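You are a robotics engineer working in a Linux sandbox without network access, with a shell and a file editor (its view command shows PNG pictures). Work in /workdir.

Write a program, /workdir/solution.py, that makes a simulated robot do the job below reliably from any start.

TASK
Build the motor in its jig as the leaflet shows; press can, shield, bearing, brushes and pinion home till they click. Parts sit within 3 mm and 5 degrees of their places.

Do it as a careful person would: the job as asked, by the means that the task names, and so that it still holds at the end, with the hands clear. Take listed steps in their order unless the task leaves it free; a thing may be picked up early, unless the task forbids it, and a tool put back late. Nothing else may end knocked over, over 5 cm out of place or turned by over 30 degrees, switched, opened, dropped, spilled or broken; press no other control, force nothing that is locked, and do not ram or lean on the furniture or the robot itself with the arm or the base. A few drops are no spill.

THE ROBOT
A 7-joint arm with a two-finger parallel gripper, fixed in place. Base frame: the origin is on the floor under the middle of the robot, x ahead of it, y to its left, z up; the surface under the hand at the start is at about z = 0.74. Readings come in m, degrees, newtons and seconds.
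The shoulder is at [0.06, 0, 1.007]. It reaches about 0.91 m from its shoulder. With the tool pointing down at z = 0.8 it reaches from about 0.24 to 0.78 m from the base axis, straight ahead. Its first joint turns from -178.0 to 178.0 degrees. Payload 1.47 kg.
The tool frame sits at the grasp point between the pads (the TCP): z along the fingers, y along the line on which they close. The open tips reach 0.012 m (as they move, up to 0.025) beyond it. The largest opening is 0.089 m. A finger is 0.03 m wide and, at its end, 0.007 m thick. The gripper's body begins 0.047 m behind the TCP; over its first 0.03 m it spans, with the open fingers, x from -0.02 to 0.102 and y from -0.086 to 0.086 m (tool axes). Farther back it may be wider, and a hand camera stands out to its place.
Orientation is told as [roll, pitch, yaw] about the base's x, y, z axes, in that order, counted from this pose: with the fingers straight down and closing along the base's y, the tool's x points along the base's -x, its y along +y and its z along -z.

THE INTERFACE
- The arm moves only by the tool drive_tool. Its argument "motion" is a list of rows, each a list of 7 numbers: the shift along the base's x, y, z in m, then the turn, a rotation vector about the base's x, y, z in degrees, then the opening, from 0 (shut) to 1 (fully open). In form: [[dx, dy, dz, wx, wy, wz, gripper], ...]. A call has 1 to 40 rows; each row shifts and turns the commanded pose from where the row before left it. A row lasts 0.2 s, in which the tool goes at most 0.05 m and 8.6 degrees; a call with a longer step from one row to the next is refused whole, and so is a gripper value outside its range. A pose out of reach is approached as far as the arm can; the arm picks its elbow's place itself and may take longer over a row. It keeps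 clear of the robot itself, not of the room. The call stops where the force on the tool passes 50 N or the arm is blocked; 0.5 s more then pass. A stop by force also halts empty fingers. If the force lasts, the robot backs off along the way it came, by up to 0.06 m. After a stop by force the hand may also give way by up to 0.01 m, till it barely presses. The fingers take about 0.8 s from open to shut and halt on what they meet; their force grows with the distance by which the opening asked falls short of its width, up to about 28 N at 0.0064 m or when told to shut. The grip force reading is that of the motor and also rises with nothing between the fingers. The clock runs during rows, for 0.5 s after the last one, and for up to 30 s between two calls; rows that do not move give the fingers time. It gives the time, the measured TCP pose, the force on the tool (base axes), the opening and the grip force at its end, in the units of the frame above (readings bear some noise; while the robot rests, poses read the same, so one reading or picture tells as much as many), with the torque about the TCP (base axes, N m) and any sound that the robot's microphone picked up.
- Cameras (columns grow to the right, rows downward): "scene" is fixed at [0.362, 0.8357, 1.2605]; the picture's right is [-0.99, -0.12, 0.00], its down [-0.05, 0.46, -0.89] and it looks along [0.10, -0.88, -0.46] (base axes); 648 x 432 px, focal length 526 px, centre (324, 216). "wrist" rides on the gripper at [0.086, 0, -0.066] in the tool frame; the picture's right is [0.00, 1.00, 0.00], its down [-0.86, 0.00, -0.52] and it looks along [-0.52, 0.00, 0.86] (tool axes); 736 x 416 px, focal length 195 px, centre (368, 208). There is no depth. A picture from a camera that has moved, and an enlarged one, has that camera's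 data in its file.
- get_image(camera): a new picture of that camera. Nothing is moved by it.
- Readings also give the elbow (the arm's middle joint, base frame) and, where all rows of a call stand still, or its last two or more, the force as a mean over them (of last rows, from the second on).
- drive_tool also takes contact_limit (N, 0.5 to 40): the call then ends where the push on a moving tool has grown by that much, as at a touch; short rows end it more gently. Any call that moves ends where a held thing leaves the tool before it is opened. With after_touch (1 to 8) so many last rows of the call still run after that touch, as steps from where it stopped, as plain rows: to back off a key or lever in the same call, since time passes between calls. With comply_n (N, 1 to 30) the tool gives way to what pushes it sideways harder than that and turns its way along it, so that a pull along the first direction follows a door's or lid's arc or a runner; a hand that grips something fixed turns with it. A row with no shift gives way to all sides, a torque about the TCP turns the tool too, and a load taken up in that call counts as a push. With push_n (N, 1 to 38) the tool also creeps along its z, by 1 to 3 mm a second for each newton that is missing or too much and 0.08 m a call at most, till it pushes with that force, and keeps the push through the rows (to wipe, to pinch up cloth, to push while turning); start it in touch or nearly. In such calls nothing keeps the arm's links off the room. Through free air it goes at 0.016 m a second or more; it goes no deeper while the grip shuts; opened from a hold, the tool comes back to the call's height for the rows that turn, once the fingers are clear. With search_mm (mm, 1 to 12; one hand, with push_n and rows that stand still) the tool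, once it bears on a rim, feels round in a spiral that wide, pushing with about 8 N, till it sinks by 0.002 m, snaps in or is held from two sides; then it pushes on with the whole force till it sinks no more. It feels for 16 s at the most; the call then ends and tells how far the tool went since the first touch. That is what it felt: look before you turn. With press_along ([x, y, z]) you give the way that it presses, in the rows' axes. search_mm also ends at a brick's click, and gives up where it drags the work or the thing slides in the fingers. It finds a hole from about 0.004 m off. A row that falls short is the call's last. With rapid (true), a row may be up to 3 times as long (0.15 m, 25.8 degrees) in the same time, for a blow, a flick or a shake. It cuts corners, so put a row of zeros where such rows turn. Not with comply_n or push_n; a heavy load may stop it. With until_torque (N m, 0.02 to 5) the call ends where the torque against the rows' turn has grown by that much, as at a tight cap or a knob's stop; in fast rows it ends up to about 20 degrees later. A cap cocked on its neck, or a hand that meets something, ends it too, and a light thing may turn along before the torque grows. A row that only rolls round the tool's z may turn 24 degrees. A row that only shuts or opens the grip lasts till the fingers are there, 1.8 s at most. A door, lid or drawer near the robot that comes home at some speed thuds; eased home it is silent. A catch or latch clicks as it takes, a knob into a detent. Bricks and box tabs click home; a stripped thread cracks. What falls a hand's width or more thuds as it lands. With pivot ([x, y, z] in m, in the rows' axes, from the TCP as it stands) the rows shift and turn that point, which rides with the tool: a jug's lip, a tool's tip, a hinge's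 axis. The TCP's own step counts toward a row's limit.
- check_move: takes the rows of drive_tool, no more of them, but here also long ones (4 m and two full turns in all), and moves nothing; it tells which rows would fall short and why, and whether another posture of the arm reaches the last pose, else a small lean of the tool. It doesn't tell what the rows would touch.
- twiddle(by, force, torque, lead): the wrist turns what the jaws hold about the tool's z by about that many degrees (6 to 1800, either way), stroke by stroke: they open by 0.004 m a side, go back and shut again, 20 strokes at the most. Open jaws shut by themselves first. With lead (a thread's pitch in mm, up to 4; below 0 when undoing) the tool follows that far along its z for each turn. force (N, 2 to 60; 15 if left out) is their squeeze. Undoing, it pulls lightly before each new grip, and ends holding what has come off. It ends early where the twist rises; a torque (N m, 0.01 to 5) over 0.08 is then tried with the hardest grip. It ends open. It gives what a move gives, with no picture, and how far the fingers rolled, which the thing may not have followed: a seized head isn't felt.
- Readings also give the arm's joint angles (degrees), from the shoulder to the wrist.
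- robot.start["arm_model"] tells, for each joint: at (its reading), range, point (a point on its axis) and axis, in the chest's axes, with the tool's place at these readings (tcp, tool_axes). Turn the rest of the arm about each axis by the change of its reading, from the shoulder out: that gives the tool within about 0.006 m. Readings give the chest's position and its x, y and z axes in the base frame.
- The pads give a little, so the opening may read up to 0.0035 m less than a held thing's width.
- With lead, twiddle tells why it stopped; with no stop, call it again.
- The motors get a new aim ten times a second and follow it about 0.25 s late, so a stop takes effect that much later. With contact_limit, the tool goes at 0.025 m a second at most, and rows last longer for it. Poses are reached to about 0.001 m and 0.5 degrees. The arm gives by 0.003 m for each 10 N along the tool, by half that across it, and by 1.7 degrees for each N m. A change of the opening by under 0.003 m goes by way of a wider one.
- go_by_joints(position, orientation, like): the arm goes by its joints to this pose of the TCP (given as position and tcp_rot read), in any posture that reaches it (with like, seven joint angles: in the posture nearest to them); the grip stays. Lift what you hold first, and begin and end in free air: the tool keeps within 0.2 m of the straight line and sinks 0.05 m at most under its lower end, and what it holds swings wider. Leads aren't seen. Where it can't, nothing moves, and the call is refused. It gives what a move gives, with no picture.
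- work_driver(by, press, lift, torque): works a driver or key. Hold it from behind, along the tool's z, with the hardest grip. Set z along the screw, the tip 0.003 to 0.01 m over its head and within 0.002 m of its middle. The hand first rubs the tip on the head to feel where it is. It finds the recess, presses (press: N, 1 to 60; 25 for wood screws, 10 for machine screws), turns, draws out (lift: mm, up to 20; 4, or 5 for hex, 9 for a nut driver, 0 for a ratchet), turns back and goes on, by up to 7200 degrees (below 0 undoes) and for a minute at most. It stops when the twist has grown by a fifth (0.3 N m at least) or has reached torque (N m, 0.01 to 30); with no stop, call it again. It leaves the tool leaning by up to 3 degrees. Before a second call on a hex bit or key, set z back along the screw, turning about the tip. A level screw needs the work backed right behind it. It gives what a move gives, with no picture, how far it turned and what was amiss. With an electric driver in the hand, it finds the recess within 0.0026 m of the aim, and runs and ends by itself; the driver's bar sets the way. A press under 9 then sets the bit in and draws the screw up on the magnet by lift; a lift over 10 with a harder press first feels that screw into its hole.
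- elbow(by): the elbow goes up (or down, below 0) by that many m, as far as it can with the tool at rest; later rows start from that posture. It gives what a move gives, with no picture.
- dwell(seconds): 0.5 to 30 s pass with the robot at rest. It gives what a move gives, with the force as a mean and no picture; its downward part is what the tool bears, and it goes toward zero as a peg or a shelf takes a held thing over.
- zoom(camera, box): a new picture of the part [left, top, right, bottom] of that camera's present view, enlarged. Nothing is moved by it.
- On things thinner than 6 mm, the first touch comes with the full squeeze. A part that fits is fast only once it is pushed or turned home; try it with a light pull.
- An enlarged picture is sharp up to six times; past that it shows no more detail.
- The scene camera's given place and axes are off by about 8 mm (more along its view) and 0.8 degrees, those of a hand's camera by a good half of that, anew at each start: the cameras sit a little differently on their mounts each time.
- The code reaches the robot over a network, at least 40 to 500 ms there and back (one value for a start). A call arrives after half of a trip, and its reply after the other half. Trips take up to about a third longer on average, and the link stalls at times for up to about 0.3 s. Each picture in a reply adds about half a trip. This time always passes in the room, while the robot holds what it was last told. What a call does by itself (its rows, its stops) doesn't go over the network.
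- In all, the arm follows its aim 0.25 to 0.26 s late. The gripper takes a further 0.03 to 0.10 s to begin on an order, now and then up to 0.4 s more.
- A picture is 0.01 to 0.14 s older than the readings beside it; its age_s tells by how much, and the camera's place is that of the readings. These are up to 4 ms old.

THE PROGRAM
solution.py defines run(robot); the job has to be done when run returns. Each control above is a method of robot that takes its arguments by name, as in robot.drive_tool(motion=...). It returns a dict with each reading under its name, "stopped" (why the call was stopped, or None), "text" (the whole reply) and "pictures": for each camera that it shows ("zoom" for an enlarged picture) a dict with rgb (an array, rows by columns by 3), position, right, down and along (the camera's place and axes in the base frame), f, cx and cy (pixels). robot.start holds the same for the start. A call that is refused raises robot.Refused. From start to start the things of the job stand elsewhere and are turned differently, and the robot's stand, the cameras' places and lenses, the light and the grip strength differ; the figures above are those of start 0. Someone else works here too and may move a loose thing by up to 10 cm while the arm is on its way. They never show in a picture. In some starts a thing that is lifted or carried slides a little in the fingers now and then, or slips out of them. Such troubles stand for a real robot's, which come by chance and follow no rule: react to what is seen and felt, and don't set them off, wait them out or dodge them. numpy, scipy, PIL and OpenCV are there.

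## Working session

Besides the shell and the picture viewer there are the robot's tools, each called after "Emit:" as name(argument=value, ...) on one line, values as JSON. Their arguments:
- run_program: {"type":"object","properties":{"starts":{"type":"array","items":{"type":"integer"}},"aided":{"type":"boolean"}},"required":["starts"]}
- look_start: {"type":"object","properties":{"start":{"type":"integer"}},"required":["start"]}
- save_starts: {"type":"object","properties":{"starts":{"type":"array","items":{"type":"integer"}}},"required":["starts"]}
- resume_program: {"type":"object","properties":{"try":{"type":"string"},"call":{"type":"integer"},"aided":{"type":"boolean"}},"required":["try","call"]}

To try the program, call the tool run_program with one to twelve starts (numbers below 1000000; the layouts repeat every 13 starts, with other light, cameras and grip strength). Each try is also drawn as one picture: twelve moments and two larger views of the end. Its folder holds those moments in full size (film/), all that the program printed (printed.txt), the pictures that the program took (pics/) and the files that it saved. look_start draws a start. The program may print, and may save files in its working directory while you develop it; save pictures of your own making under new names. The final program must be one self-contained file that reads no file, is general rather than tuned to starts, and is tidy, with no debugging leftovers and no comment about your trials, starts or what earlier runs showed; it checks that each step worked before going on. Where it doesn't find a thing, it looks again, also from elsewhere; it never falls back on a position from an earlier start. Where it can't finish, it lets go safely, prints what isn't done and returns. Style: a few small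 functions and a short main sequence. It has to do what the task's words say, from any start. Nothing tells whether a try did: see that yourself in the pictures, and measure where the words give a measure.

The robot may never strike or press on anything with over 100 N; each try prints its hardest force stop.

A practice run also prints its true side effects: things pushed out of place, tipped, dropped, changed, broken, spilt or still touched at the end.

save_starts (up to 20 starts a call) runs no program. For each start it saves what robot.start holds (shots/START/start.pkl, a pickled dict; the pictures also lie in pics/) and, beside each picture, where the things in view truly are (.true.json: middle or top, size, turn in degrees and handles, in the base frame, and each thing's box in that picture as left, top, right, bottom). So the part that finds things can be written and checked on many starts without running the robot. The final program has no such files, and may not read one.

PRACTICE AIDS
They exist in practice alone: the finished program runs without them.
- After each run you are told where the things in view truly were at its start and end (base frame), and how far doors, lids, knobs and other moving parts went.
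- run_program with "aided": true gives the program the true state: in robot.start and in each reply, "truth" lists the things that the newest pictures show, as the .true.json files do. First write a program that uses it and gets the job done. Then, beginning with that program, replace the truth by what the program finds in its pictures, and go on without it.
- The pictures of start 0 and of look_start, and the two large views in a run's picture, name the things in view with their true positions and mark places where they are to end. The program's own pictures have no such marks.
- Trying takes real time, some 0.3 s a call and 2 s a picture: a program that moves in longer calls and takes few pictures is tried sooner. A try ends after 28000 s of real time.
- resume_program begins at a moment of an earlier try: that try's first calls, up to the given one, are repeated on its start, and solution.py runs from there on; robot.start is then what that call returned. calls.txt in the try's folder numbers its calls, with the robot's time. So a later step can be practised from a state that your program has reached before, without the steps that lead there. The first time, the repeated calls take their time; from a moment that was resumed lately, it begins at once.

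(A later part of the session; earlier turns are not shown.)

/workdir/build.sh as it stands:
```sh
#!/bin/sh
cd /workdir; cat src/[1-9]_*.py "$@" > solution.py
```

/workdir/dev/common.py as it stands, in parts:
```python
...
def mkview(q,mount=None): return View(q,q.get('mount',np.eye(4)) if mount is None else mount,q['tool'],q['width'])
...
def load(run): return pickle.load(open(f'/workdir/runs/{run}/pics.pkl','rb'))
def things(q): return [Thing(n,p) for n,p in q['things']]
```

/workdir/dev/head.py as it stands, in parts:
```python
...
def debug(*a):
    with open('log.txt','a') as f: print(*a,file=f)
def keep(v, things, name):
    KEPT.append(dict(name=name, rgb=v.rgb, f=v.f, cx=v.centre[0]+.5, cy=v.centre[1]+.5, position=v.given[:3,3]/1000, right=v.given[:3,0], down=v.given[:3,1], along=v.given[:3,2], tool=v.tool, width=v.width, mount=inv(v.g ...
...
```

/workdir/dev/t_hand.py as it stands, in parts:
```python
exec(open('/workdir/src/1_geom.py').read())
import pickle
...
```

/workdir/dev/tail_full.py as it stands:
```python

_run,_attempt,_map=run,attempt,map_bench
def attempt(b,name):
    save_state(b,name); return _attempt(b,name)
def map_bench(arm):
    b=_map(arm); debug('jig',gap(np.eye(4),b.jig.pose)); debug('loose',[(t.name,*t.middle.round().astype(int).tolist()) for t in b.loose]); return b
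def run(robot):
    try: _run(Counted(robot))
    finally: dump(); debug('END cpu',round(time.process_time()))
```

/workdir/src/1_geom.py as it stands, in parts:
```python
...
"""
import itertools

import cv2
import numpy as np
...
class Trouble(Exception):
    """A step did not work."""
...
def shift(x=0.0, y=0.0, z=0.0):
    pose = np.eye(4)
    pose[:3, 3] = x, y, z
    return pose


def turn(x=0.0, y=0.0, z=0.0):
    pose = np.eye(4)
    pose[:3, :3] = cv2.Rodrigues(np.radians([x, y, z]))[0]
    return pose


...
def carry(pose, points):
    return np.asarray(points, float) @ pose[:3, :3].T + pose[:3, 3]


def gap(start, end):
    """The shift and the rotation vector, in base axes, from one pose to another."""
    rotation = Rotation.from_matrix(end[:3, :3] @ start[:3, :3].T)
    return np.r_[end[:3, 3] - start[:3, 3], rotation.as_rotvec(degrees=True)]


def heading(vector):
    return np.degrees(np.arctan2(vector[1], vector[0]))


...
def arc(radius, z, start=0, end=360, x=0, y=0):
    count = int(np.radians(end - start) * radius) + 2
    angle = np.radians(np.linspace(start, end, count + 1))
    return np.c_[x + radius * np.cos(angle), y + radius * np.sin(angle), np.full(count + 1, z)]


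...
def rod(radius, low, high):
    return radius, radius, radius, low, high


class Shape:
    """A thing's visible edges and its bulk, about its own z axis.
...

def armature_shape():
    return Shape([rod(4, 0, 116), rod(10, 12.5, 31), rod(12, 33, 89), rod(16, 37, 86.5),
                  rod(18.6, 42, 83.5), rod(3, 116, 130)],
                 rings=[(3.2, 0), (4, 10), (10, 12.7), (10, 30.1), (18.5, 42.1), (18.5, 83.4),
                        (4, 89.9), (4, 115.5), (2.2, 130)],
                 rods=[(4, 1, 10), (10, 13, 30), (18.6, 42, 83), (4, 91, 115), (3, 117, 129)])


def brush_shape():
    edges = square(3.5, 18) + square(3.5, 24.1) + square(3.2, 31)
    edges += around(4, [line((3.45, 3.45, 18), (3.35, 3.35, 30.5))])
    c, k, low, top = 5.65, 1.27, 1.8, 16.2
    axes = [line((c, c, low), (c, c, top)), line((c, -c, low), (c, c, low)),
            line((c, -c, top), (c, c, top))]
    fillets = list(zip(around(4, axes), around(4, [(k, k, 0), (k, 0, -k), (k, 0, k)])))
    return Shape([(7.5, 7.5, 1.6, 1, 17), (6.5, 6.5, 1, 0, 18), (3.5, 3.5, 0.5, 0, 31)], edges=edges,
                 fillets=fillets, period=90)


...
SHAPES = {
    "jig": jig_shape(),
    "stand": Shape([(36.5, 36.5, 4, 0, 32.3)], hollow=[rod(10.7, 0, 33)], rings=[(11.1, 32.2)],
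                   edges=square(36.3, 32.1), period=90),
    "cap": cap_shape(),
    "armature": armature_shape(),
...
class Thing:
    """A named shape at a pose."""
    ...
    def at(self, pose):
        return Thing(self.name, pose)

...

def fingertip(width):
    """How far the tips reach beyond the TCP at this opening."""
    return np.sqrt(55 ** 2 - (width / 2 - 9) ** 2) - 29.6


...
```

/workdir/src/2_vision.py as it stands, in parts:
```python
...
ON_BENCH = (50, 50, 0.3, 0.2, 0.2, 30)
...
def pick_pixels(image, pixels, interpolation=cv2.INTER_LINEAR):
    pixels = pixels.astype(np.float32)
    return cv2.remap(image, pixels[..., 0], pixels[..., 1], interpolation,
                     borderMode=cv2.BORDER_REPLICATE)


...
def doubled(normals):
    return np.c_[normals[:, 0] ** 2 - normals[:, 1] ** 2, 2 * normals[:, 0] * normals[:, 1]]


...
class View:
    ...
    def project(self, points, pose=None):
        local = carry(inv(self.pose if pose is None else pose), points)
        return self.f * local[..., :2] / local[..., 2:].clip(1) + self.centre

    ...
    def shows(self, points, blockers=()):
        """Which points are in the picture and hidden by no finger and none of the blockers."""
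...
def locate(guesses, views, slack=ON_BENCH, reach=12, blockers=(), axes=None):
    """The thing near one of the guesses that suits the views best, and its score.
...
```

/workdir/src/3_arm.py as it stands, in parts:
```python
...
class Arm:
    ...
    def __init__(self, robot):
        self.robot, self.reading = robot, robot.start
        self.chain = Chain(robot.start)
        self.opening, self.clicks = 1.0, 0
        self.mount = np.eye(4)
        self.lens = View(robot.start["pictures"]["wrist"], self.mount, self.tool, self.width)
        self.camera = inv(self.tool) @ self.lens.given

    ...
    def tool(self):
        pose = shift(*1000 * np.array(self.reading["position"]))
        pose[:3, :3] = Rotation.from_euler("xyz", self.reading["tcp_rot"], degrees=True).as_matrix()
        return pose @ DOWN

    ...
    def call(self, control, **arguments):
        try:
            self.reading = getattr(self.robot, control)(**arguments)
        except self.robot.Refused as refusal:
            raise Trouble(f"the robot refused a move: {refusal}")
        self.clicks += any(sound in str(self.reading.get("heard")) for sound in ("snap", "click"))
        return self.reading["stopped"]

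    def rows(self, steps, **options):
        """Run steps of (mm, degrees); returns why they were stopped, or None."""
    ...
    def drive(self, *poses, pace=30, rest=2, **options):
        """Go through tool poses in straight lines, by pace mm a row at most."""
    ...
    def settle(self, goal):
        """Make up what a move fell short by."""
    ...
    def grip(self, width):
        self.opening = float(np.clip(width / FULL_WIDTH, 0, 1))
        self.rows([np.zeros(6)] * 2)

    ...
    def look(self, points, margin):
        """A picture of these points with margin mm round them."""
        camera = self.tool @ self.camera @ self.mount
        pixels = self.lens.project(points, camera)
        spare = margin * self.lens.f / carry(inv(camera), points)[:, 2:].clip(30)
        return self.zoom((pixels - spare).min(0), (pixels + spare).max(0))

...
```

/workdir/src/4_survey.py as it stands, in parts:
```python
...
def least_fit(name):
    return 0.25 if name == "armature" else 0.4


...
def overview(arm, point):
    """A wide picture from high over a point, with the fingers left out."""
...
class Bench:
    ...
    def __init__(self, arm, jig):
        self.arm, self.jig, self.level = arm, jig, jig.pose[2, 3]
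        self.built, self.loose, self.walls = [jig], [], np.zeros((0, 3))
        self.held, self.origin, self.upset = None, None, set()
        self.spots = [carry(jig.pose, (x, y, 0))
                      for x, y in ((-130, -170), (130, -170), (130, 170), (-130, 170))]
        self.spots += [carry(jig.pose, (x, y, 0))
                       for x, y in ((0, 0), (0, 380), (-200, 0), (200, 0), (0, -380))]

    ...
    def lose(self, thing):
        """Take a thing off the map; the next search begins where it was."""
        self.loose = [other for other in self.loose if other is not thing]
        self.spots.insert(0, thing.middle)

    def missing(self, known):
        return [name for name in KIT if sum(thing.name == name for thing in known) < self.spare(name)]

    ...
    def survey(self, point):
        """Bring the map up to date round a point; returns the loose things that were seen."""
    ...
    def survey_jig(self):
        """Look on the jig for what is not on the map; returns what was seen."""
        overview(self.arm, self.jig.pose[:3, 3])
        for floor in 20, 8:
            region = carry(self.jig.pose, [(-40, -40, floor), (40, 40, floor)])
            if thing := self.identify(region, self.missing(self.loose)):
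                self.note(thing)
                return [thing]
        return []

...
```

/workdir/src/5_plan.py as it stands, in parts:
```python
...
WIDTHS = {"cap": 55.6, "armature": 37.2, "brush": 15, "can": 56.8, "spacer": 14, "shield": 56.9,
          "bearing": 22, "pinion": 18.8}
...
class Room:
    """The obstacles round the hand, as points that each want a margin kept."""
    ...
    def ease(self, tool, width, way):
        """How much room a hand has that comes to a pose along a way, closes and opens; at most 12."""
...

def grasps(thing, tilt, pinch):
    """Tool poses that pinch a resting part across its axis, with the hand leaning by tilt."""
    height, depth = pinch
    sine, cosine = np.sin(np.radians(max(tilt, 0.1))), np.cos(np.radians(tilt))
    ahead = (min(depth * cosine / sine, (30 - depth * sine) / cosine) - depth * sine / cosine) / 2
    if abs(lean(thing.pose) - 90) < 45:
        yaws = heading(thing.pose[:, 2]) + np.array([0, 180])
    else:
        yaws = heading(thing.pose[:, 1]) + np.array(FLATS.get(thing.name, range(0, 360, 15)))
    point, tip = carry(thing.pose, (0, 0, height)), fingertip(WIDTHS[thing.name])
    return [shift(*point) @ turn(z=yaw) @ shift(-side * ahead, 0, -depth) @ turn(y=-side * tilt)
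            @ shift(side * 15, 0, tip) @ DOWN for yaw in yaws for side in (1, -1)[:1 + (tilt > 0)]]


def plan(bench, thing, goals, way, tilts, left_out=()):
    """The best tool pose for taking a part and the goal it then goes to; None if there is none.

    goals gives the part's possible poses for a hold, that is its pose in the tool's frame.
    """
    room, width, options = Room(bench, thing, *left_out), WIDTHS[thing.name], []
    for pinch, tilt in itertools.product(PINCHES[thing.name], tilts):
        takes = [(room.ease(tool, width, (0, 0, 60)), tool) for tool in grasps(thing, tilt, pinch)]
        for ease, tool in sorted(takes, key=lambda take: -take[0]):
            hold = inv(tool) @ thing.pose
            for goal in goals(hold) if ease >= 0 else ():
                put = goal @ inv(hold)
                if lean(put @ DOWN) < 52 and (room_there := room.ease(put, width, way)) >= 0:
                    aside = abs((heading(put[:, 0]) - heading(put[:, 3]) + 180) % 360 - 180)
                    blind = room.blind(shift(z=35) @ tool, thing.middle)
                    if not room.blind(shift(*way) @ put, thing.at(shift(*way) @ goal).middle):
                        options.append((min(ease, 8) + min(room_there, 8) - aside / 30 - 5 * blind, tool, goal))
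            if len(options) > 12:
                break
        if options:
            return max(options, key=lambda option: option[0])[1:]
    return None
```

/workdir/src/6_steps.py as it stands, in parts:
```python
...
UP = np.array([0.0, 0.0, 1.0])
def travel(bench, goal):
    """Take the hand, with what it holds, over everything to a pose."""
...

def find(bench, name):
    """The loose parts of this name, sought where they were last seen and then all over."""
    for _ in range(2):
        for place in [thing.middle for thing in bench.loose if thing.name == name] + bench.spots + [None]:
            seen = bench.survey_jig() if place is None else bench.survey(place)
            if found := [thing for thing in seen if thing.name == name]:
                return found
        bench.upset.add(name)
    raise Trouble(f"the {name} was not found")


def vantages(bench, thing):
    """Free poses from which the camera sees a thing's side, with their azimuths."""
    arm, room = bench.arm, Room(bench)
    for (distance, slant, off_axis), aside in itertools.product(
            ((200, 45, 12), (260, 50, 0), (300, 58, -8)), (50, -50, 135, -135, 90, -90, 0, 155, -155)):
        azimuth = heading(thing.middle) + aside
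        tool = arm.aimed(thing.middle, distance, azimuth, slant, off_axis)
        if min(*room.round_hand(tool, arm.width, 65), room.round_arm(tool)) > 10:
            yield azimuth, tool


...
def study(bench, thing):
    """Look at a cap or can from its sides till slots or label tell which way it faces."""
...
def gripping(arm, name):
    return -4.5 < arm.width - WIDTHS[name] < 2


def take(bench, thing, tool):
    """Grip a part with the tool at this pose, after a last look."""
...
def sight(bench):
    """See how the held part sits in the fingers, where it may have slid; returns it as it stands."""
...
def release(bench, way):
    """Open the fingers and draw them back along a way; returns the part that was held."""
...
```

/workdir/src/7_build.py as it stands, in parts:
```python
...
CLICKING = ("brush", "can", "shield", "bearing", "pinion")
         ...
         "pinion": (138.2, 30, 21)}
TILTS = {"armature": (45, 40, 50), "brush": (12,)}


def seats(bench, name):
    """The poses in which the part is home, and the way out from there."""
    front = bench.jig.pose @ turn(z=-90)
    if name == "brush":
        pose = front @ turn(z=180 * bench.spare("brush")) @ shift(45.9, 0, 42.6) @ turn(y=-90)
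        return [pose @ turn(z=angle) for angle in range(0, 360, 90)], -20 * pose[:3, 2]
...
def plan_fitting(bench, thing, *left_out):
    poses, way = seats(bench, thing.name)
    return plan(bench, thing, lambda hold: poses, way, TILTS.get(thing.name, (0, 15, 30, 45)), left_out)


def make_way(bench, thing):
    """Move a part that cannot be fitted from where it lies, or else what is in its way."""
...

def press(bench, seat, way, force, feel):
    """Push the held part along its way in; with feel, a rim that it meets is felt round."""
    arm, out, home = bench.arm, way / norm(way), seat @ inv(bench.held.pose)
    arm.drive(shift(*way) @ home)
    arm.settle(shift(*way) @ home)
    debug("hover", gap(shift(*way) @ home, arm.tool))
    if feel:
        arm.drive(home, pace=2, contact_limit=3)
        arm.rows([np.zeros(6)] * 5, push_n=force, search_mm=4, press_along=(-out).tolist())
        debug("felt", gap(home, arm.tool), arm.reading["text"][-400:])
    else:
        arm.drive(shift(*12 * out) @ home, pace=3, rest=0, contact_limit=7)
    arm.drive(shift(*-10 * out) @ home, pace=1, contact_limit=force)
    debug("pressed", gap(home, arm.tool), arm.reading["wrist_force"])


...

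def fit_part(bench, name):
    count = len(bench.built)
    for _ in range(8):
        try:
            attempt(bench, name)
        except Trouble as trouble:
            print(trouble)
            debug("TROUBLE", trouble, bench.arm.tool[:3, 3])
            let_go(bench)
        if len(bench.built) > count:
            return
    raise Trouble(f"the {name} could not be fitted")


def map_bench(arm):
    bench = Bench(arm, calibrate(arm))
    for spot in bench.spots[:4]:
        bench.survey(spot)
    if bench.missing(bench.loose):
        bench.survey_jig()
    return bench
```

View /tmp/a.png

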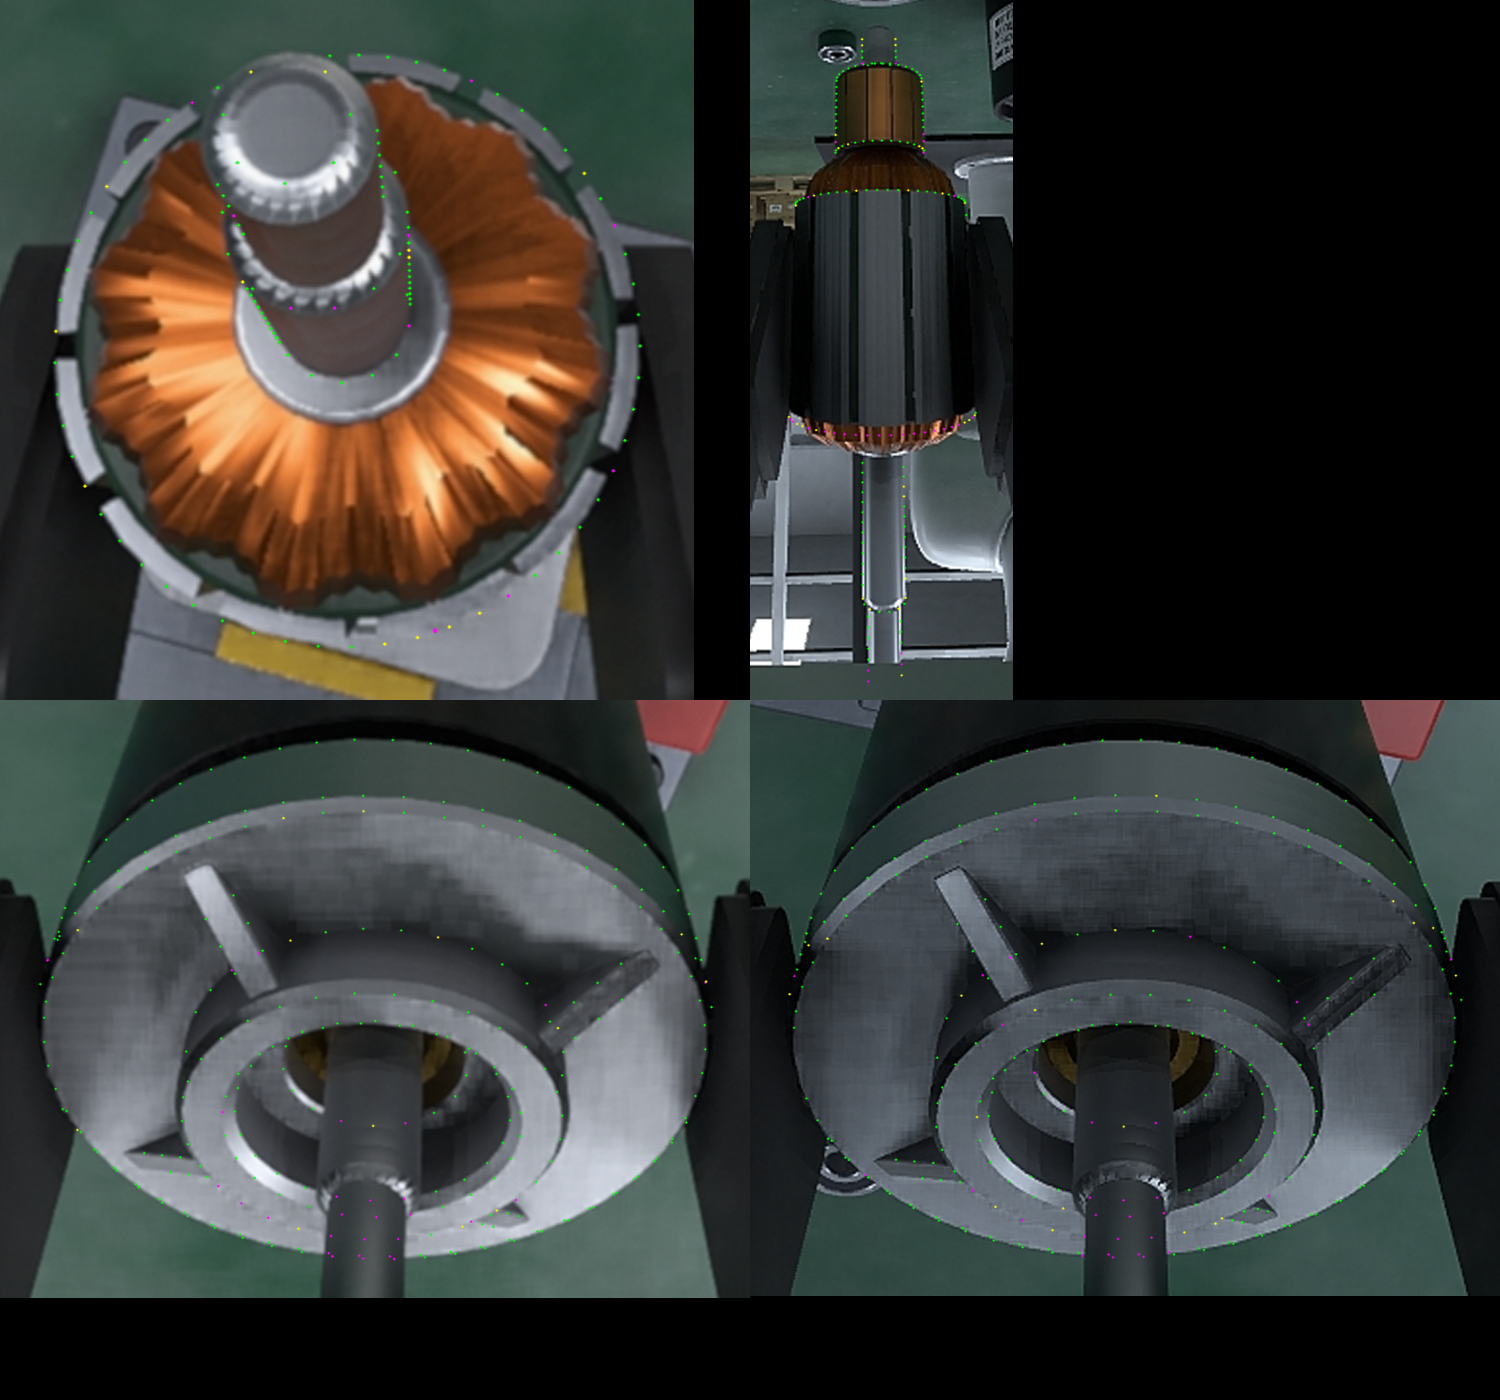

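```bash
cd /workdir && cat > /tmp/v.py <<'E'
exec(open('/workdir/dev/common.py').read())
Q=[]
for r in ('019_start5','019_start1','011_start1'):
    for q in load(r):
        if q['things'] and q['things'][0][0]=='armature' and q['name'] in('confirm','sight','pregrasp','hover','id') and (q['name']!='sight' or q['things'][0][1][2,3]>800): Q.append(q)
print(len(Q))
hull=SHAPES['armature'].hull
def supp(v,pose,ring):
    sh=SHAPES['armature']; pts=arc(*ring); P=(pts[1:]+pts[:-1])/2; W=np.diff(pts,axis=0)
    t=Thing('armature',pose); seen=v.shows(carry(pose,P),[t])
    if seen.sum()<5: return np.nan
    al=v.project(carry(pose,P+W))-v.project(carry(pose,P)); n=al[:,::-1]*(-1,1)/norm(al,axis=1)[:,None]
    f=pick_pixels(v.field,v.project(carry(pose,P))[None])[0]
    return (f*doubled(n)).sum(1)[seen].mean()
V=[]
for q in Q:
    v=mkview(q); t=things(q)[0]; ray=carry(inv(t.pose),v.pose[:3,3])-(0,0,65); ang=np.degrees(np.arccos(ray[2]/norm(ray)))
    V.append((v,t,ang,q['name']))
for r,z0 in((18.5,83.4),(18.5,42.1),(10,12.7),(10,30.1),(4,115.5),(6,89.9),(6,33)):
    print('ring',r,z0)
    for v,t,ang,nm in V:
        zs=np.arange(z0-4,z0+4.1,.25); s=np.array([supp(v,t.pose,(r,z)) for z in zs])
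        if not np.isnan(s).all() and 25<ang<155: print(f'({nm[0]} a{ang:.0f} z{zs[np.nanargmax(s)]:.1f} s{np.nanmax(s):.2f})',end=' ')
    print()
E
python3 /tmp/v.py
```

```text
24
ring 18.5 83.4
(i a90 z82.2 s0.54) (c a57 z82.4 s0.73) (c a56 z82.4 s0.59) (c a31 z83.7 s0.60) (i a92 z82.2 s0.43) (c a31 z82.7 s0.62) (i a125 z82.4 s0.68) (c a92 z82.2 s0.44) (s a93 z81.7 s0.50) (s a92 z82.9 s0.48) (s a91 z83.2 s0.43) (c a92 z82.9 s0.44) (s a93 z83.2 s0.59) (s a92 z83.2 s0.54) (s a90 z83.2 s0.57) (c a92 z82.9 s0.51) (s a93 z83.2 s0.60) (i a125 z82.4 s0.70) (p a92 z82.2 s0.43) (h a93 z81.2 s0.51) 
ring 18.5 42.1
(i a90 z42.1 s0.47) (c a57 z41.9 s0.45) (c a56 z41.4 s0.55) (c a31 z42.9 s0.52) (i a92 z42.1 s0.27) (c a31 z42.9 s0.49) (i a125 z41.9 s0.57) (c a92 z42.4 s0.41) (s a93 z42.1 s0.56) (s a92 z42.4 s0.54) (s a91 z42.1 s0.50) (c a92 z42.6 s0.36) (s a93 z42.4 s0.48) (s a92 z42.4 s0.46) (s a90 z42.4 s0.52) (c a92 z42.6 s0.44) (s a93 z42.4 s0.47) (i a125 z41.9 s0.62) (p a92 z42.4 s0.37) (h a93 z41.9 s0.53) 
ring 10 12.7
(i a90 z12.9 s0.61) (c a57 z13.9 s0.74) (c a56 z13.9 s0.73) (c a31 z13.7 s0.67) (i a92 z12.9 s0.58) (c a31 z14.7 s0.65) (i a125 z13.9 s0.53) (c a92 z13.2 s0.75) (s a93 z13.2 s0.74) (s a92 z12.7 s0.70) (s a91 z13.4 s0.66) (c a92 z12.9 s0.74) (s a93 z13.4 s0.66) (s a92 z12.7 s0.72) (s a90 z13.4 s0.66) (c a92 z13.2 s0.70) (s a93 z13.4 s0.71) (i a125 z13.9 s0.51) (p a92 z13.4 s0.75) (h a93 z13.2 s0.74) 
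ring 10 30.1
(i a90 z30.4 s0.47) (c a57 z30.6 s0.57) (c a56 z31.4 s0.57) (i a92 z33.1 s0.45) (i a125 z30.6 s0.71) (c a92 z30.9 s0.55) (s a93 z30.1 s0.52) (s a92 z30.1 s0.49) (s a91 z31.1 s0.52) (c a92 z30.9 s0.55) (s a93 z30.4 s0.53) (s a92 z30.4 s0.53) (s a90 z32.9 s0.50) (c a92 z30.4 s0.59) (s a93 z31.1 s0.49) (i a125 z30.6 s0.65) (p a92 z30.4 s0.53) (h a93 z30.1 s0.53) 
ring 4 115.5
(i a90 z115.0 s0.34) (c a57 z115.0 s0.30) (c a56 z115.5 s0.45) (c a31 z118.2 s0.29) (i a92 z115.0 s0.27) (c a31 z118.2 s0.30) (i a125 z115.0 s0.48) (c a92 z115.5 s0.47) (s a93 z114.8 s0.64) (s a92 z116.5 s0.63) (s a91 z117.0 s0.60) (c a92 z116.8 s0.49) (s a93 z117.8 s0.55) (s a92 z117.2 s0.55) (s a90 z117.8 s0.43) (c a92 z116.8 s0.43) (s a93 z117.2 s0.48) (i a125 z115.2 s0.48) (p a92 z115.5 s0.49) (h a93 z114.0 s0.61) 
ring 6 89.9
(i a90 z89.7 s0.31) (c a57 z89.9 s0.50) (c a56 z90.4 s0.44) (c a31 z91.4 s0.59) (i a92 z89.9 s-0.04) (c a31 z91.7 s0.58) (i a125 z93.9 s-0.47) (c a92 z89.9 s0.46) (s a93 z90.4 s0.59) (s a92 z90.9 s0.62) (s a91 z91.2 s0.68) (c a92 z89.9 s0.69) (s a93 z91.4 s0.39) (s a92 z91.4 s0.47) (s a90 z90.9 s0.43) (c a92 z89.9 s0.71) (s a93 z91.4 s0.56) (i a125 z93.9 s-0.45) (p a92 z89.9 s0.36) (h a93 z90.4 s-0.12) 
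ring 6 33
(i a90 z30.8 s0.56) (i a92 z30.8 s0.64) (i a125 z33.2 s0.87) (c a92 z32.2 s0.58) (s a93 z31.8 s0.44) (s a92 z31.8 s0.47) (s a91 z31.8 s0.49) (c a92 z32.0 s0.53) (s a93 z31.8 s0.42) (s a92 z31.5 s0.48) (s a90 z31.2 s0.53) (c a92 z32.2 s0.54) (s a93 z31.0 s0.46) (i a125 z33.2 s0.87) (p a92 z32.2 s0.47) (h a93 z31.8 s0.48) 
```

```bash
cd /workdir && python3 - <<'E'
s=open('src/1_geom.py').read()
a=s.index('def armature_shape'); b=s.index('def brush_shape')
s=s[:a]+'''def armature_shape():
    return Shape([rod(4, 0, 116), rod(10, 13, 31), rod(11, 33, 88.5), rod(16, 37, 85),
                  rod(18.6, 42, 82), rod(3, 116, 130)],
                 rings=[(3.2, 0), (10, 13.2), (10, 30.7), (18.5, 42), (18.5, 82), (17.1, 82),
                        (6, 89.7), (4, 89.9), (4, 115.2), (3, 129.1)],
                 rods=[(4, 1, 12), (10, 14, 30), (18.6, 42, 82), (4, 91, 115), (3, 117, 129)])


'''+s[b:]
open('src/1_geom.py','w').write(s)
s=open('/tmp/v.py').read()
s=s.replace("t=things(q)[0]; ray","t0=things(q)[0]; t,sc=locate([t0],[v],(3,3,3,2,2,2) if q['name'] in('sight','hover') else ON_BENCH,reach=5); print(q['name'],round(sc,2),gap(t0.pose,t.pose)); ray")
s=s.replace("((18.5,83.4),(18.5,42.1),(10,12.7),(10,30.1),(4,115.5),(6,89.9),(6,33))","((18.5,82),(18.5,42),(10,13.2),(10,30.7),(4,115.2),(6,89.7),(3.2,0),(3,129.1))").replace("z0-4,z0+4.1","z0-2,z0+2.1")
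open('/tmp/v.py','w').write(s)
E
python3 /tmp/v.py
```

```text
24
id 0.56 [ 0.2  -0.01  0.    0.    0.    0.01]
confirm 0.58 [ 0.16 -0.01 -0.05 -0.   -0.    0.01]
confirm 0.56 [ 0.15  0.11 -0.03  0.   -0.01 -0.02]
confirm 0.62 [ 1.02  0.6  -0.06 -0.01  0.02 -0.03]
sight 0.62 [ 0.64  0.37  1.3   0.19 -0.32 -0.  ]
sight 0.46 [ 0.9   1.66 -1.05  0.27  0.16 -0.  ]
id 0.46 [ 0.16 -0.02 -0.   -0.    0.    0.05]
confirm 0.61 [ 1.11  0.62 -0.07  0.   -0.   -0.01]
sight 0.62 [ 1.03  0.6   1.35  0.38 -0.66 -0.  ]
sight 0.35 [ 0.61  0.48  0.13  0.19 -0.25 -0.  ]
id 0.6 [-0.02  0.11 -0.   -0.01 -0.    0.  ]
confirm 0.59 [-0.05  0.19  0.01  0.01  0.    0.  ]
sight 0.51 [ 0.32  0.04 -0.04  0.   -0.33  0.  ]
sight 0.54 [ 3.26  0.08  0.57  0.09 -0.82  0.  ]
sight 0.52 [1.98 0.01 0.85 0.08 0.43 0.  ]
confirm 0.48 [-0.12  0.35  0.06  0.    0.   -0.01]
sight 0.48 [ 1.84  2.01  0.64  0.23 -0.11 -0.  ]
sight 0.5 [ 1.56  1.69  0.8  -0.13  0.24  0.  ]
sight 0.49 [ 1.92  1.87  0.86  0.28 -0.28 -0.  ]
confirm 0.47 [-0.13  0.32  0.05  0.    0.   -0.02]
sight 0.49 [1.35 1.77 0.76 0.06 0.23 0.  ]
id 0.62 [-0.07  0.2  -0.02  0.01  0.   -0.01]
pregrasp 0.55 [-0.01  0.22  0.03  0.01  0.    0.03]
hover 0.49 [-0.13 -0.24 -0.37  0.37 -0.42  0.01]
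ring 18.5 82
(i a90 z81.8 s0.50) (c a57 z82.2 s0.65) (c a56 z82.5 s0.60) (c a32 z82.5 s0.60) (i a92 z82.0 s0.43) (c a31 z81.2 s0.62) (i a125 z82.2 s0.68) (c a92 z81.8 s0.43) (s a93 z81.8 s0.51) (s a93 z81.8 s0.50) (s a91 z81.8 s0.47) (c a93 z82.5 s0.42) (s a93 z81.8 s0.57) (s a92 z81.8 s0.54) (s a91 z81.8 s0.53) (c a93 z82.5 s0.50) (s a93 z81.8 s0.58) (i a125 z82.2 s0.69) (p a93 z82.0 s0.43) (h a93 z81.8 s0.53) 
ring 18.5 42
(i a90 z42.0 s0.45) (c a57 z41.8 s0.45) (c a56 z41.2 s0.55) (c a32 z41.5 s0.52) (i a92 z42.2 s0.23) (c a31 z41.5 s0.49) (i a125 z41.8 s0.57) (c a92 z42.2 s0.40) (s a93 z42.0 s0.56) (s a93 z42.0 s0.55) (s a91 z42.0 s0.55) (c a93 z42.2 s0.35) (s a93 z42.0 s0.49) (s a92 z42.0 s0.49) (s a91 z42.0 s0.52) (c a93 z42.2 s0.44) (s a93 z42.0 s0.50) (i a125 z41.8 s0.62) (p a93 z42.2 s0.37) (h a93 z42.0 s0.51) 
ring 10 13.2
(i a90 z13.2 s0.60) (c a57 z13.7 s0.74) (c a56 z13.7 s0.73) (c a32 z13.2 s0.65) (i a92 z12.9 s0.56) (c a31 z12.9 s0.63) (i a125 z13.7 s0.55) (c a92 z12.9 s0.75) (s a93 z13.2 s0.74) (s a93 z13.4 s0.69) (s a91 z13.7 s0.65) (c a93 z12.7 s0.74) (s a93 z13.9 s0.64) (s a92 z13.2 s0.71) (s a91 z13.9 s0.65) (c a93 z12.9 s0.70) (s a93 z13.7 s0.72) (i a125 z13.7 s0.53) (p a93 z13.2 s0.75) (h a93 z13.2 s0.74) 
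ring 10 30.7
(i a90 z30.2 s0.48) (c a57 z30.4 s0.58) (c a56 z30.2 s0.57) (i a92 z30.4 s0.36) (i a125 z30.7 s0.71) (c a92 z30.4 s0.59) (s a93 z30.2 s0.52) (s a93 z30.2 s0.42) (s a91 z30.2 s0.50) (c a93 z30.4 s0.63) (s a93 z30.4 s0.49) (s a92 z30.2 s0.51) (s a91 z32.7 s0.48) (c a93 z30.2 s0.61) (s a93 z30.4 s0.46) (i a125 z30.4 s0.66) (p a93 z30.4 s0.57) (h a93 z30.2 s0.53) 
ring 4 115.2
(i a90 z114.7 s0.33) (c a57 z115.0 s0.32) (c a56 z115.2 s0.46) (c a32 z114.5 s0.31) (i a92 z115.0 s0.27) (c a31 z114.5 s0.34) (i a125 z114.7 s0.48) (c a92 z115.2 s0.49) (s a93 z115.0 s0.64) (s a93 z115.2 s0.63) (s a91 z115.0 s0.62) (c a93 z116.5 s0.51) (s a93 z116.0 s0.61) (s a92 z115.2 s0.57) (s a91 z116.0 s0.53) (c a93 z116.5 s0.42) (s a93 z115.7 s0.55) (i a125 z115.0 s0.49) (p a93 z115.2 s0.49) (h a93 z115.0 s0.62) 
ring 6 89.7
(i a90 z88.7 s0.34) (c a57 z89.7 s0.49) (c a56 z90.2 s0.44) (c a32 z90.2 s0.58) (i a92 z88.7 s0.14) (c a31 z90.5 s0.58) (c a92 z89.2 s0.74) (s a93 z90.0 s0.61) (s a93 z89.7 s0.69) (s a91 z89.7 s0.81) (c a93 z89.2 s0.68) (s a93 z90.2 s0.50) (s a92 z90.0 s0.64) (s a91 z90.0 s0.62) (c a93 z89.2 s0.70) (s a93 z90.0 s0.65) (p a93 z89.2 s0.71) (h a93 z90.0 s0.72) 
ring 3.2 0
(i a90 z0.0 s0.60) (c a57 z-0.2 s0.88) (c a56 z-0.2 s0.86) (i a92 z0.0 s0.66) (i a125 z-0.2 s0.40) (c a92 z0.0 s0.64) (s a93 z-0.2 s0.34) (s a93 z-0.2 s0.67) (s a91 z-0.2 s0.66) (c a93 z-0.2 s0.44) (s a93 z-0.2 s0.46) (s a92 z-0.2 s0.77) (s a91 z-0.2 s0.82) (c a93 z-0.2 s0.53) (s a93 z-0.2 s0.30) (i a125 z-0.2 s0.41) (p a93 z0.0 s0.54) (h a93 z-0.2 s0.75) 
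ring 3 129.1
(c a57 z129.8 s0.34) (c a56 z129.8 s0.34) (c a32 z129.6 s0.39) (i a92 z129.3 s0.47) (c a31 z129.6 s0.44) (i a125 z129.3 s0.57) (c a92 z129.6 s0.57) (s a93 z128.3 s0.02) (s a93 z127.3 s0.01) (s a91 z127.1 s-0.00) (c a93 z131.1 s0.50) (s a93 z128.6 s0.36) (s a92 z127.8 s0.32) (s a91 z127.1 s0.40) (c a93 z130.6 s0.42) (s a93 z127.1 s0.17) (i a125 z129.6 s0.59) (p a93 z129.3 s0.61) (h a93 z128.1 s-0.01) 
```

```bash
cd /workdir && python3 - <<'E'
s=open('src/1_geom.py').read()
s=s.replace("(10, 30.7)","(10, 30.3)").replace("(3, 129.1)","(3, 129.4)")
open('src/1_geom.py','w').write(s)

s=open('src/3_arm.py').read()
s=s.replace("self.opening, self.clicks = 1.0, 0","self.opening, self.clicked = 1.0, False")
s=s.replace('''        self.clicks += any(sound in str(self.reading.get("heard")) for sound in ("snap", "click"))
''','''        for sound in re.findall("snap|click|pop", str(self.reading.get("heard"))):
            self.clicked = sound != "pop"
''')
open('src/3_arm.py','w').write(s)
s=open('src/1_geom.py').read()
s=s.replace("import itertools\n","import itertools\nimport re\n")
open('src/1_geom.py','w').write(s)

s=open('src/4_survey.py').read()
s=s.replace("self.held, self.origin, self.upset = None, None, set()","self.held, self.origin, self.lost, self.upset = None, None, [], set()")
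s=s.replace("        self.spots.insert(0, thing.middle)\n","        self.lost = [thing]\n")
s=s.replace('''        """Look on the jig for what is not on the map; returns what was seen."""
        overview(self.arm, self.jig.pose[:3, 3])
        for floor in 20, 8:''','''        """From an overview, look on the jig for what is not on the map; returns what was seen."""
        for floor in 20, 8:''')
open('src/4_survey.py','w').write(s)

s=open('src/5_plan.py').read()
s=s.replace('''def grasps(thing, tilt, pinch):
    """Tool poses that pinch a resting part across its axis, with the hand leaning by tilt."""
    height, depth = pinch
''','''def grasps(thing, tilt, height, depth, width):
    """Tool poses that pinch a resting part across its axis, with the hand leaning by tilt."""
''')
s=s.replace("fingertip(WIDTHS[thing.name])","fingertip(width)").replace("grasps(thing, tilt, pinch)]","grasps(thing, tilt, *pinch, width)]")
s=s.replace('''                    aside = abs((heading(put[:, 0]) - heading(put[:, 3]) + 180) % 360 - 180)
''','').replace("aside / 30","twist(put) / 30")
s=s.replace('''def plan(bench,''','''def twist(tool):
    """How far the hand is turned from facing straight out from the robot."""
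    return abs((heading(tool[:, 0]) - heading(tool[:, 3]) + 180) % 360 - 180)


def plan(bench,''')
open('src/5_plan.py','w').write(s)

s=open('src/6_steps.py').read()
a=s.index("def find(bench"); b=s.index("def vantages")
s=s[:a]+s[b:]
open('src/6_steps.py','w').write(s)

s=open('src/7_build.py').read()
a=s.index("def press(bench"); b=s.index("def fit_part")
s=s[:a]+'''def in_seat(bench, name):
    """From an overview, the part if it sits loosely in its place, in a list."""
    guesses = [Thing(name, pose) for pose in seats(bench, name)[0]]
    view, way = bench.arm.look(guesses[0].skin, 15), np.abs(seats(bench, name)[1])
    slack = (*0.7 + 5 * way / norm(way), 2, 2, 10)
    part, fit = locate(guesses, [view], slack, 8, bench.built)
    keep(view, [part], "seat")
    debug("in seat", name, round(fit, 2), gap(guesses[0].pose, part.pose))
    return [part] if fit > least_fit(name) + 0.15 else []


def find(bench, name):
    """The parts of this name that are not built in, sought where last seen and then all over."""
    for _ in range(2):
        places = [thing.middle for thing in bench.lost + bench.loose if thing.name == name]
        bench.lost = []
        for place in places + bench.spots:
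            found = [thing for thing in bench.survey(place) if thing.name == name]
            if not found and norm((place - bench.jig.middle)[:2]) < 90:
                found = in_seat(bench, name) or [one for one in bench.survey_jig() if one.name == name]
            if found:
                return found
        bench.upset.add(name)
    raise Trouble(f"the {name} was not found")


def push(arm, home, out, force, feel=False):
    """Push inward till the force is met, feeling round a rim if asked; returns how far from home."""
    if feel:
        arm.rows([np.zeros(6)] * 5, push_n=force, search_mm=4, press_along=(-out).tolist())
    elif not arm.drive(shift(*12 * out) @ home, pace=3, rest=0, contact_limit=6):
        arm.drive(shift(*-8 * out) @ home, pace=1, contact_limit=force)
    debug("push", force, feel, gap(home, arm.tool), arm.reading["wrist_force"])
    return gap(home, arm.tool)[:3] @ out


def tamp(bench, part):
    """Press a part that sits in its place home with the fingertips, and gauge that it is."""
    arm, room, way = bench.arm, Room(bench), seats(bench, part.name)[1]
    tilt, height, depth, width = TAMPS[part.name]
    home = max(grasps(part, tilt, height, depth, width),
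               key=lambda tool: min(room.ease(tool, width, way), 8) - twist(tool) / 30)
    out = way / norm(way)
    arm.grip(width)
    travel(bench, shift(*way + 8 * out) @ home)
    for force in 15, 22, 30:
        arm.settle(shift(*way + 8 * out) @ home)
        short = push(arm, home, out, force)
        arm.drive(shift(*way + 8 * out) @ home, pace=10)
        if abs(short) < 2 and (arm.clicked or part.name not in CLICKING):
            return bench.built.append(part)
        if short < -2:
            break
    raise Trouble(f"the {part.name} could not be pressed home")


def insert(bench, seat):
    """Take the held part to its seat and press it home."""
    arm, held = bench.arm, bench.held
    way, (force, engaged) = seats(bench, held.name)[1], PUSHES.get(held.name, (8, 7))
    out = way / norm(way)
    travel(bench, shift(*way + 15 * UP) @ seat @ inv(held.pose))
    for _ in range(3):
        sight(bench)
        home = seat @ inv(held.pose)
        arm.drive(shift(*way) @ home)
        arm.settle(shift(*way) @ home)
        debug("hover", gap(shift(*way) @ home, arm.tool))
        for feel in False, True, True:
            short = push(arm, home, out, force + 4 * feel, feel)
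            if not gripping(arm, held.name):
                raise Trouble(f"the {held.name} slipped out of the fingers")
            if short < engaged or arm.clicked:
                part = release(bench, way).at(seat)
                if abs(short) < 2 and (arm.clicked or held.name not in CLICKING):
                    return bench.built.append(part)
                bench.lose(part)
                return tamp(bench, part)
        arm.drive(shift(*way) @ home, pace=3, contact_limit=12)
    raise Trouble(f"the {held.name} does not go in")


def attempt(bench, name):
    """Fit a part, or clear the way for it."""
    things = find(bench, name)
    if things[0] not in bench.loose:
        return tamp(bench, things[0].at(min(seats(bench, name)[0], key=lambda seat: norm(seat - things[0].pose))))
    for thing in things:
        if name in ("cap", "can"):
            study(bench, thing)
        if move := plan_fitting(bench, thing):
            take(bench, thing, move[0])
            return insert(bench, move[1])
    return make_way(bench, things[0])


'''+s[b:]
s=s.replace('''TILTS = {"armature": (45, 40, 50), "brush": (12,)}
''','''TILTS = {"armature": (45, 40, 50), "brush": (12,)}
# The push on a held part, and how near its seat it must be to stay there by itself.
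PUSHES = {"brush": (13, 4)}
# How the fingertips press on a part: their tilt, place on its axis, depth below that, and opening.
TAMPS = {"cap": (0, 41, 1, 40), "armature": (0, 131, 1, 0), "brush": (12, -13.5, 4, 0),
         "can": (0, 61, 1, 48), "spacer": (0, 10.5, 1, 11), "shield": (0, 20, 1, 18),
         "bearing": (0, 12, 1, 13), "pinion": (0, 17, 1, 6)}
''')
s=s.replace('''    count = len(bench.built)
''','''    count, bench.arm.clicked = len(bench.built), False
''')
s=s.replace('''    if bench.missing(bench.loose):
''','''    if bench.missing(bench.loose):
        bench.survey(bench.jig.middle)
''')
open('src/7_build.py','w').write(s)
E
./build.sh dev/head.py dev/tail_full.py; python3 - <<'E'
exec(open('/workdir/dev/common.py').read())
t=Thing('brush',shift(0,-45.9,42.6)@turn(x=-90))
for g in grasps(t,12,-13.5,4,0):
    c=carry(g,[(15,0,fingertip(0)),(-15,0,fingertip(0))]); print(c.round(1).tolist())
E
cat > dev/summ.py <<'E'
import sys,re,glob
# summ.py runprefix...: one line of events per run
for pre in sys.argv[1:]:
  for d in sorted(glob.glob(f'/workdir/runs/{pre}*'),key=lambda d:(d.split('/')[-1][:3],int(d.split('start')[-1]))):
    out=[]
    try: L=open(d+'/log.txt').read().split('\n')
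    except: continue
    for l in L:
        w=l.replace('[',' ').replace(']',' ').split()
        if not w: continue
        if w[0]=='STATE': out.append(f'| {w[1]}@{w[2]}')
        elif w[0]=='grip' and w[4]!='0' and w[1] not in('brush',): out.append('t'+w[4])
        elif w[0]=='push': 
            v=list(map(float,w[3:6])); s=max(v,key=abs) if 0 else (v[2] if 'brush' not in [o for o in out if o.startswith('|')][-1] else v[1])
            out.append(('F' if w[2]=='True' else 'T' if w[1] in('15','22','30') else 'p')+f'{s:.1f}')
        elif 'HEARD' in l: out.append('*'+l.split('HEARD ')[1].replace(', ','+'))
        elif w[0]=='TROUBLE': out.append('!!'+l[8:].split('[')[0][:70]+str(list(map(lambda x:round(float(x)),w[-3:]))))
        elif w[0]=='move': out.append('MOVE:'+w[2])
        elif w[0]=='sight':
            v=list(map(float,w[3:9])); u=list(map(float,w[10:16])); use=u if float(w[9])>float(w[2])+.08 else v
            if max(map(abs,use))>2: out.append('slid'+str([round(x,1) for x in use]))
        elif w[0]=='in': out.append('seat?'+w[3])
        elif w[0]=='END': out.append(l)
    print(d.split('/')[-1],' '.join(out)); print()
E
```

```text
[[-0.0, -68.4, 38.6], [0.0, -39.0, 44.8]]
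[[-0.0, -79.8, 44.8], [0.0, -50.4, 38.6]]
[[0.0, -50.4, 38.6], [-0.0, -79.8, 44.8]]
[[0.0, -39.0, 44.8], [-0.0, -68.4, 38.6]]
```

```bash
cd /workdir && sed -i 's/"brush": (12, -13.5, 4, 0)/"brush": (12, -15.5, 7.3, 0)/' src/7_build.py && ./build.sh dev/head.py dev/tail_full.py && python3 -c "import solution"
```

```text
(no output)
```

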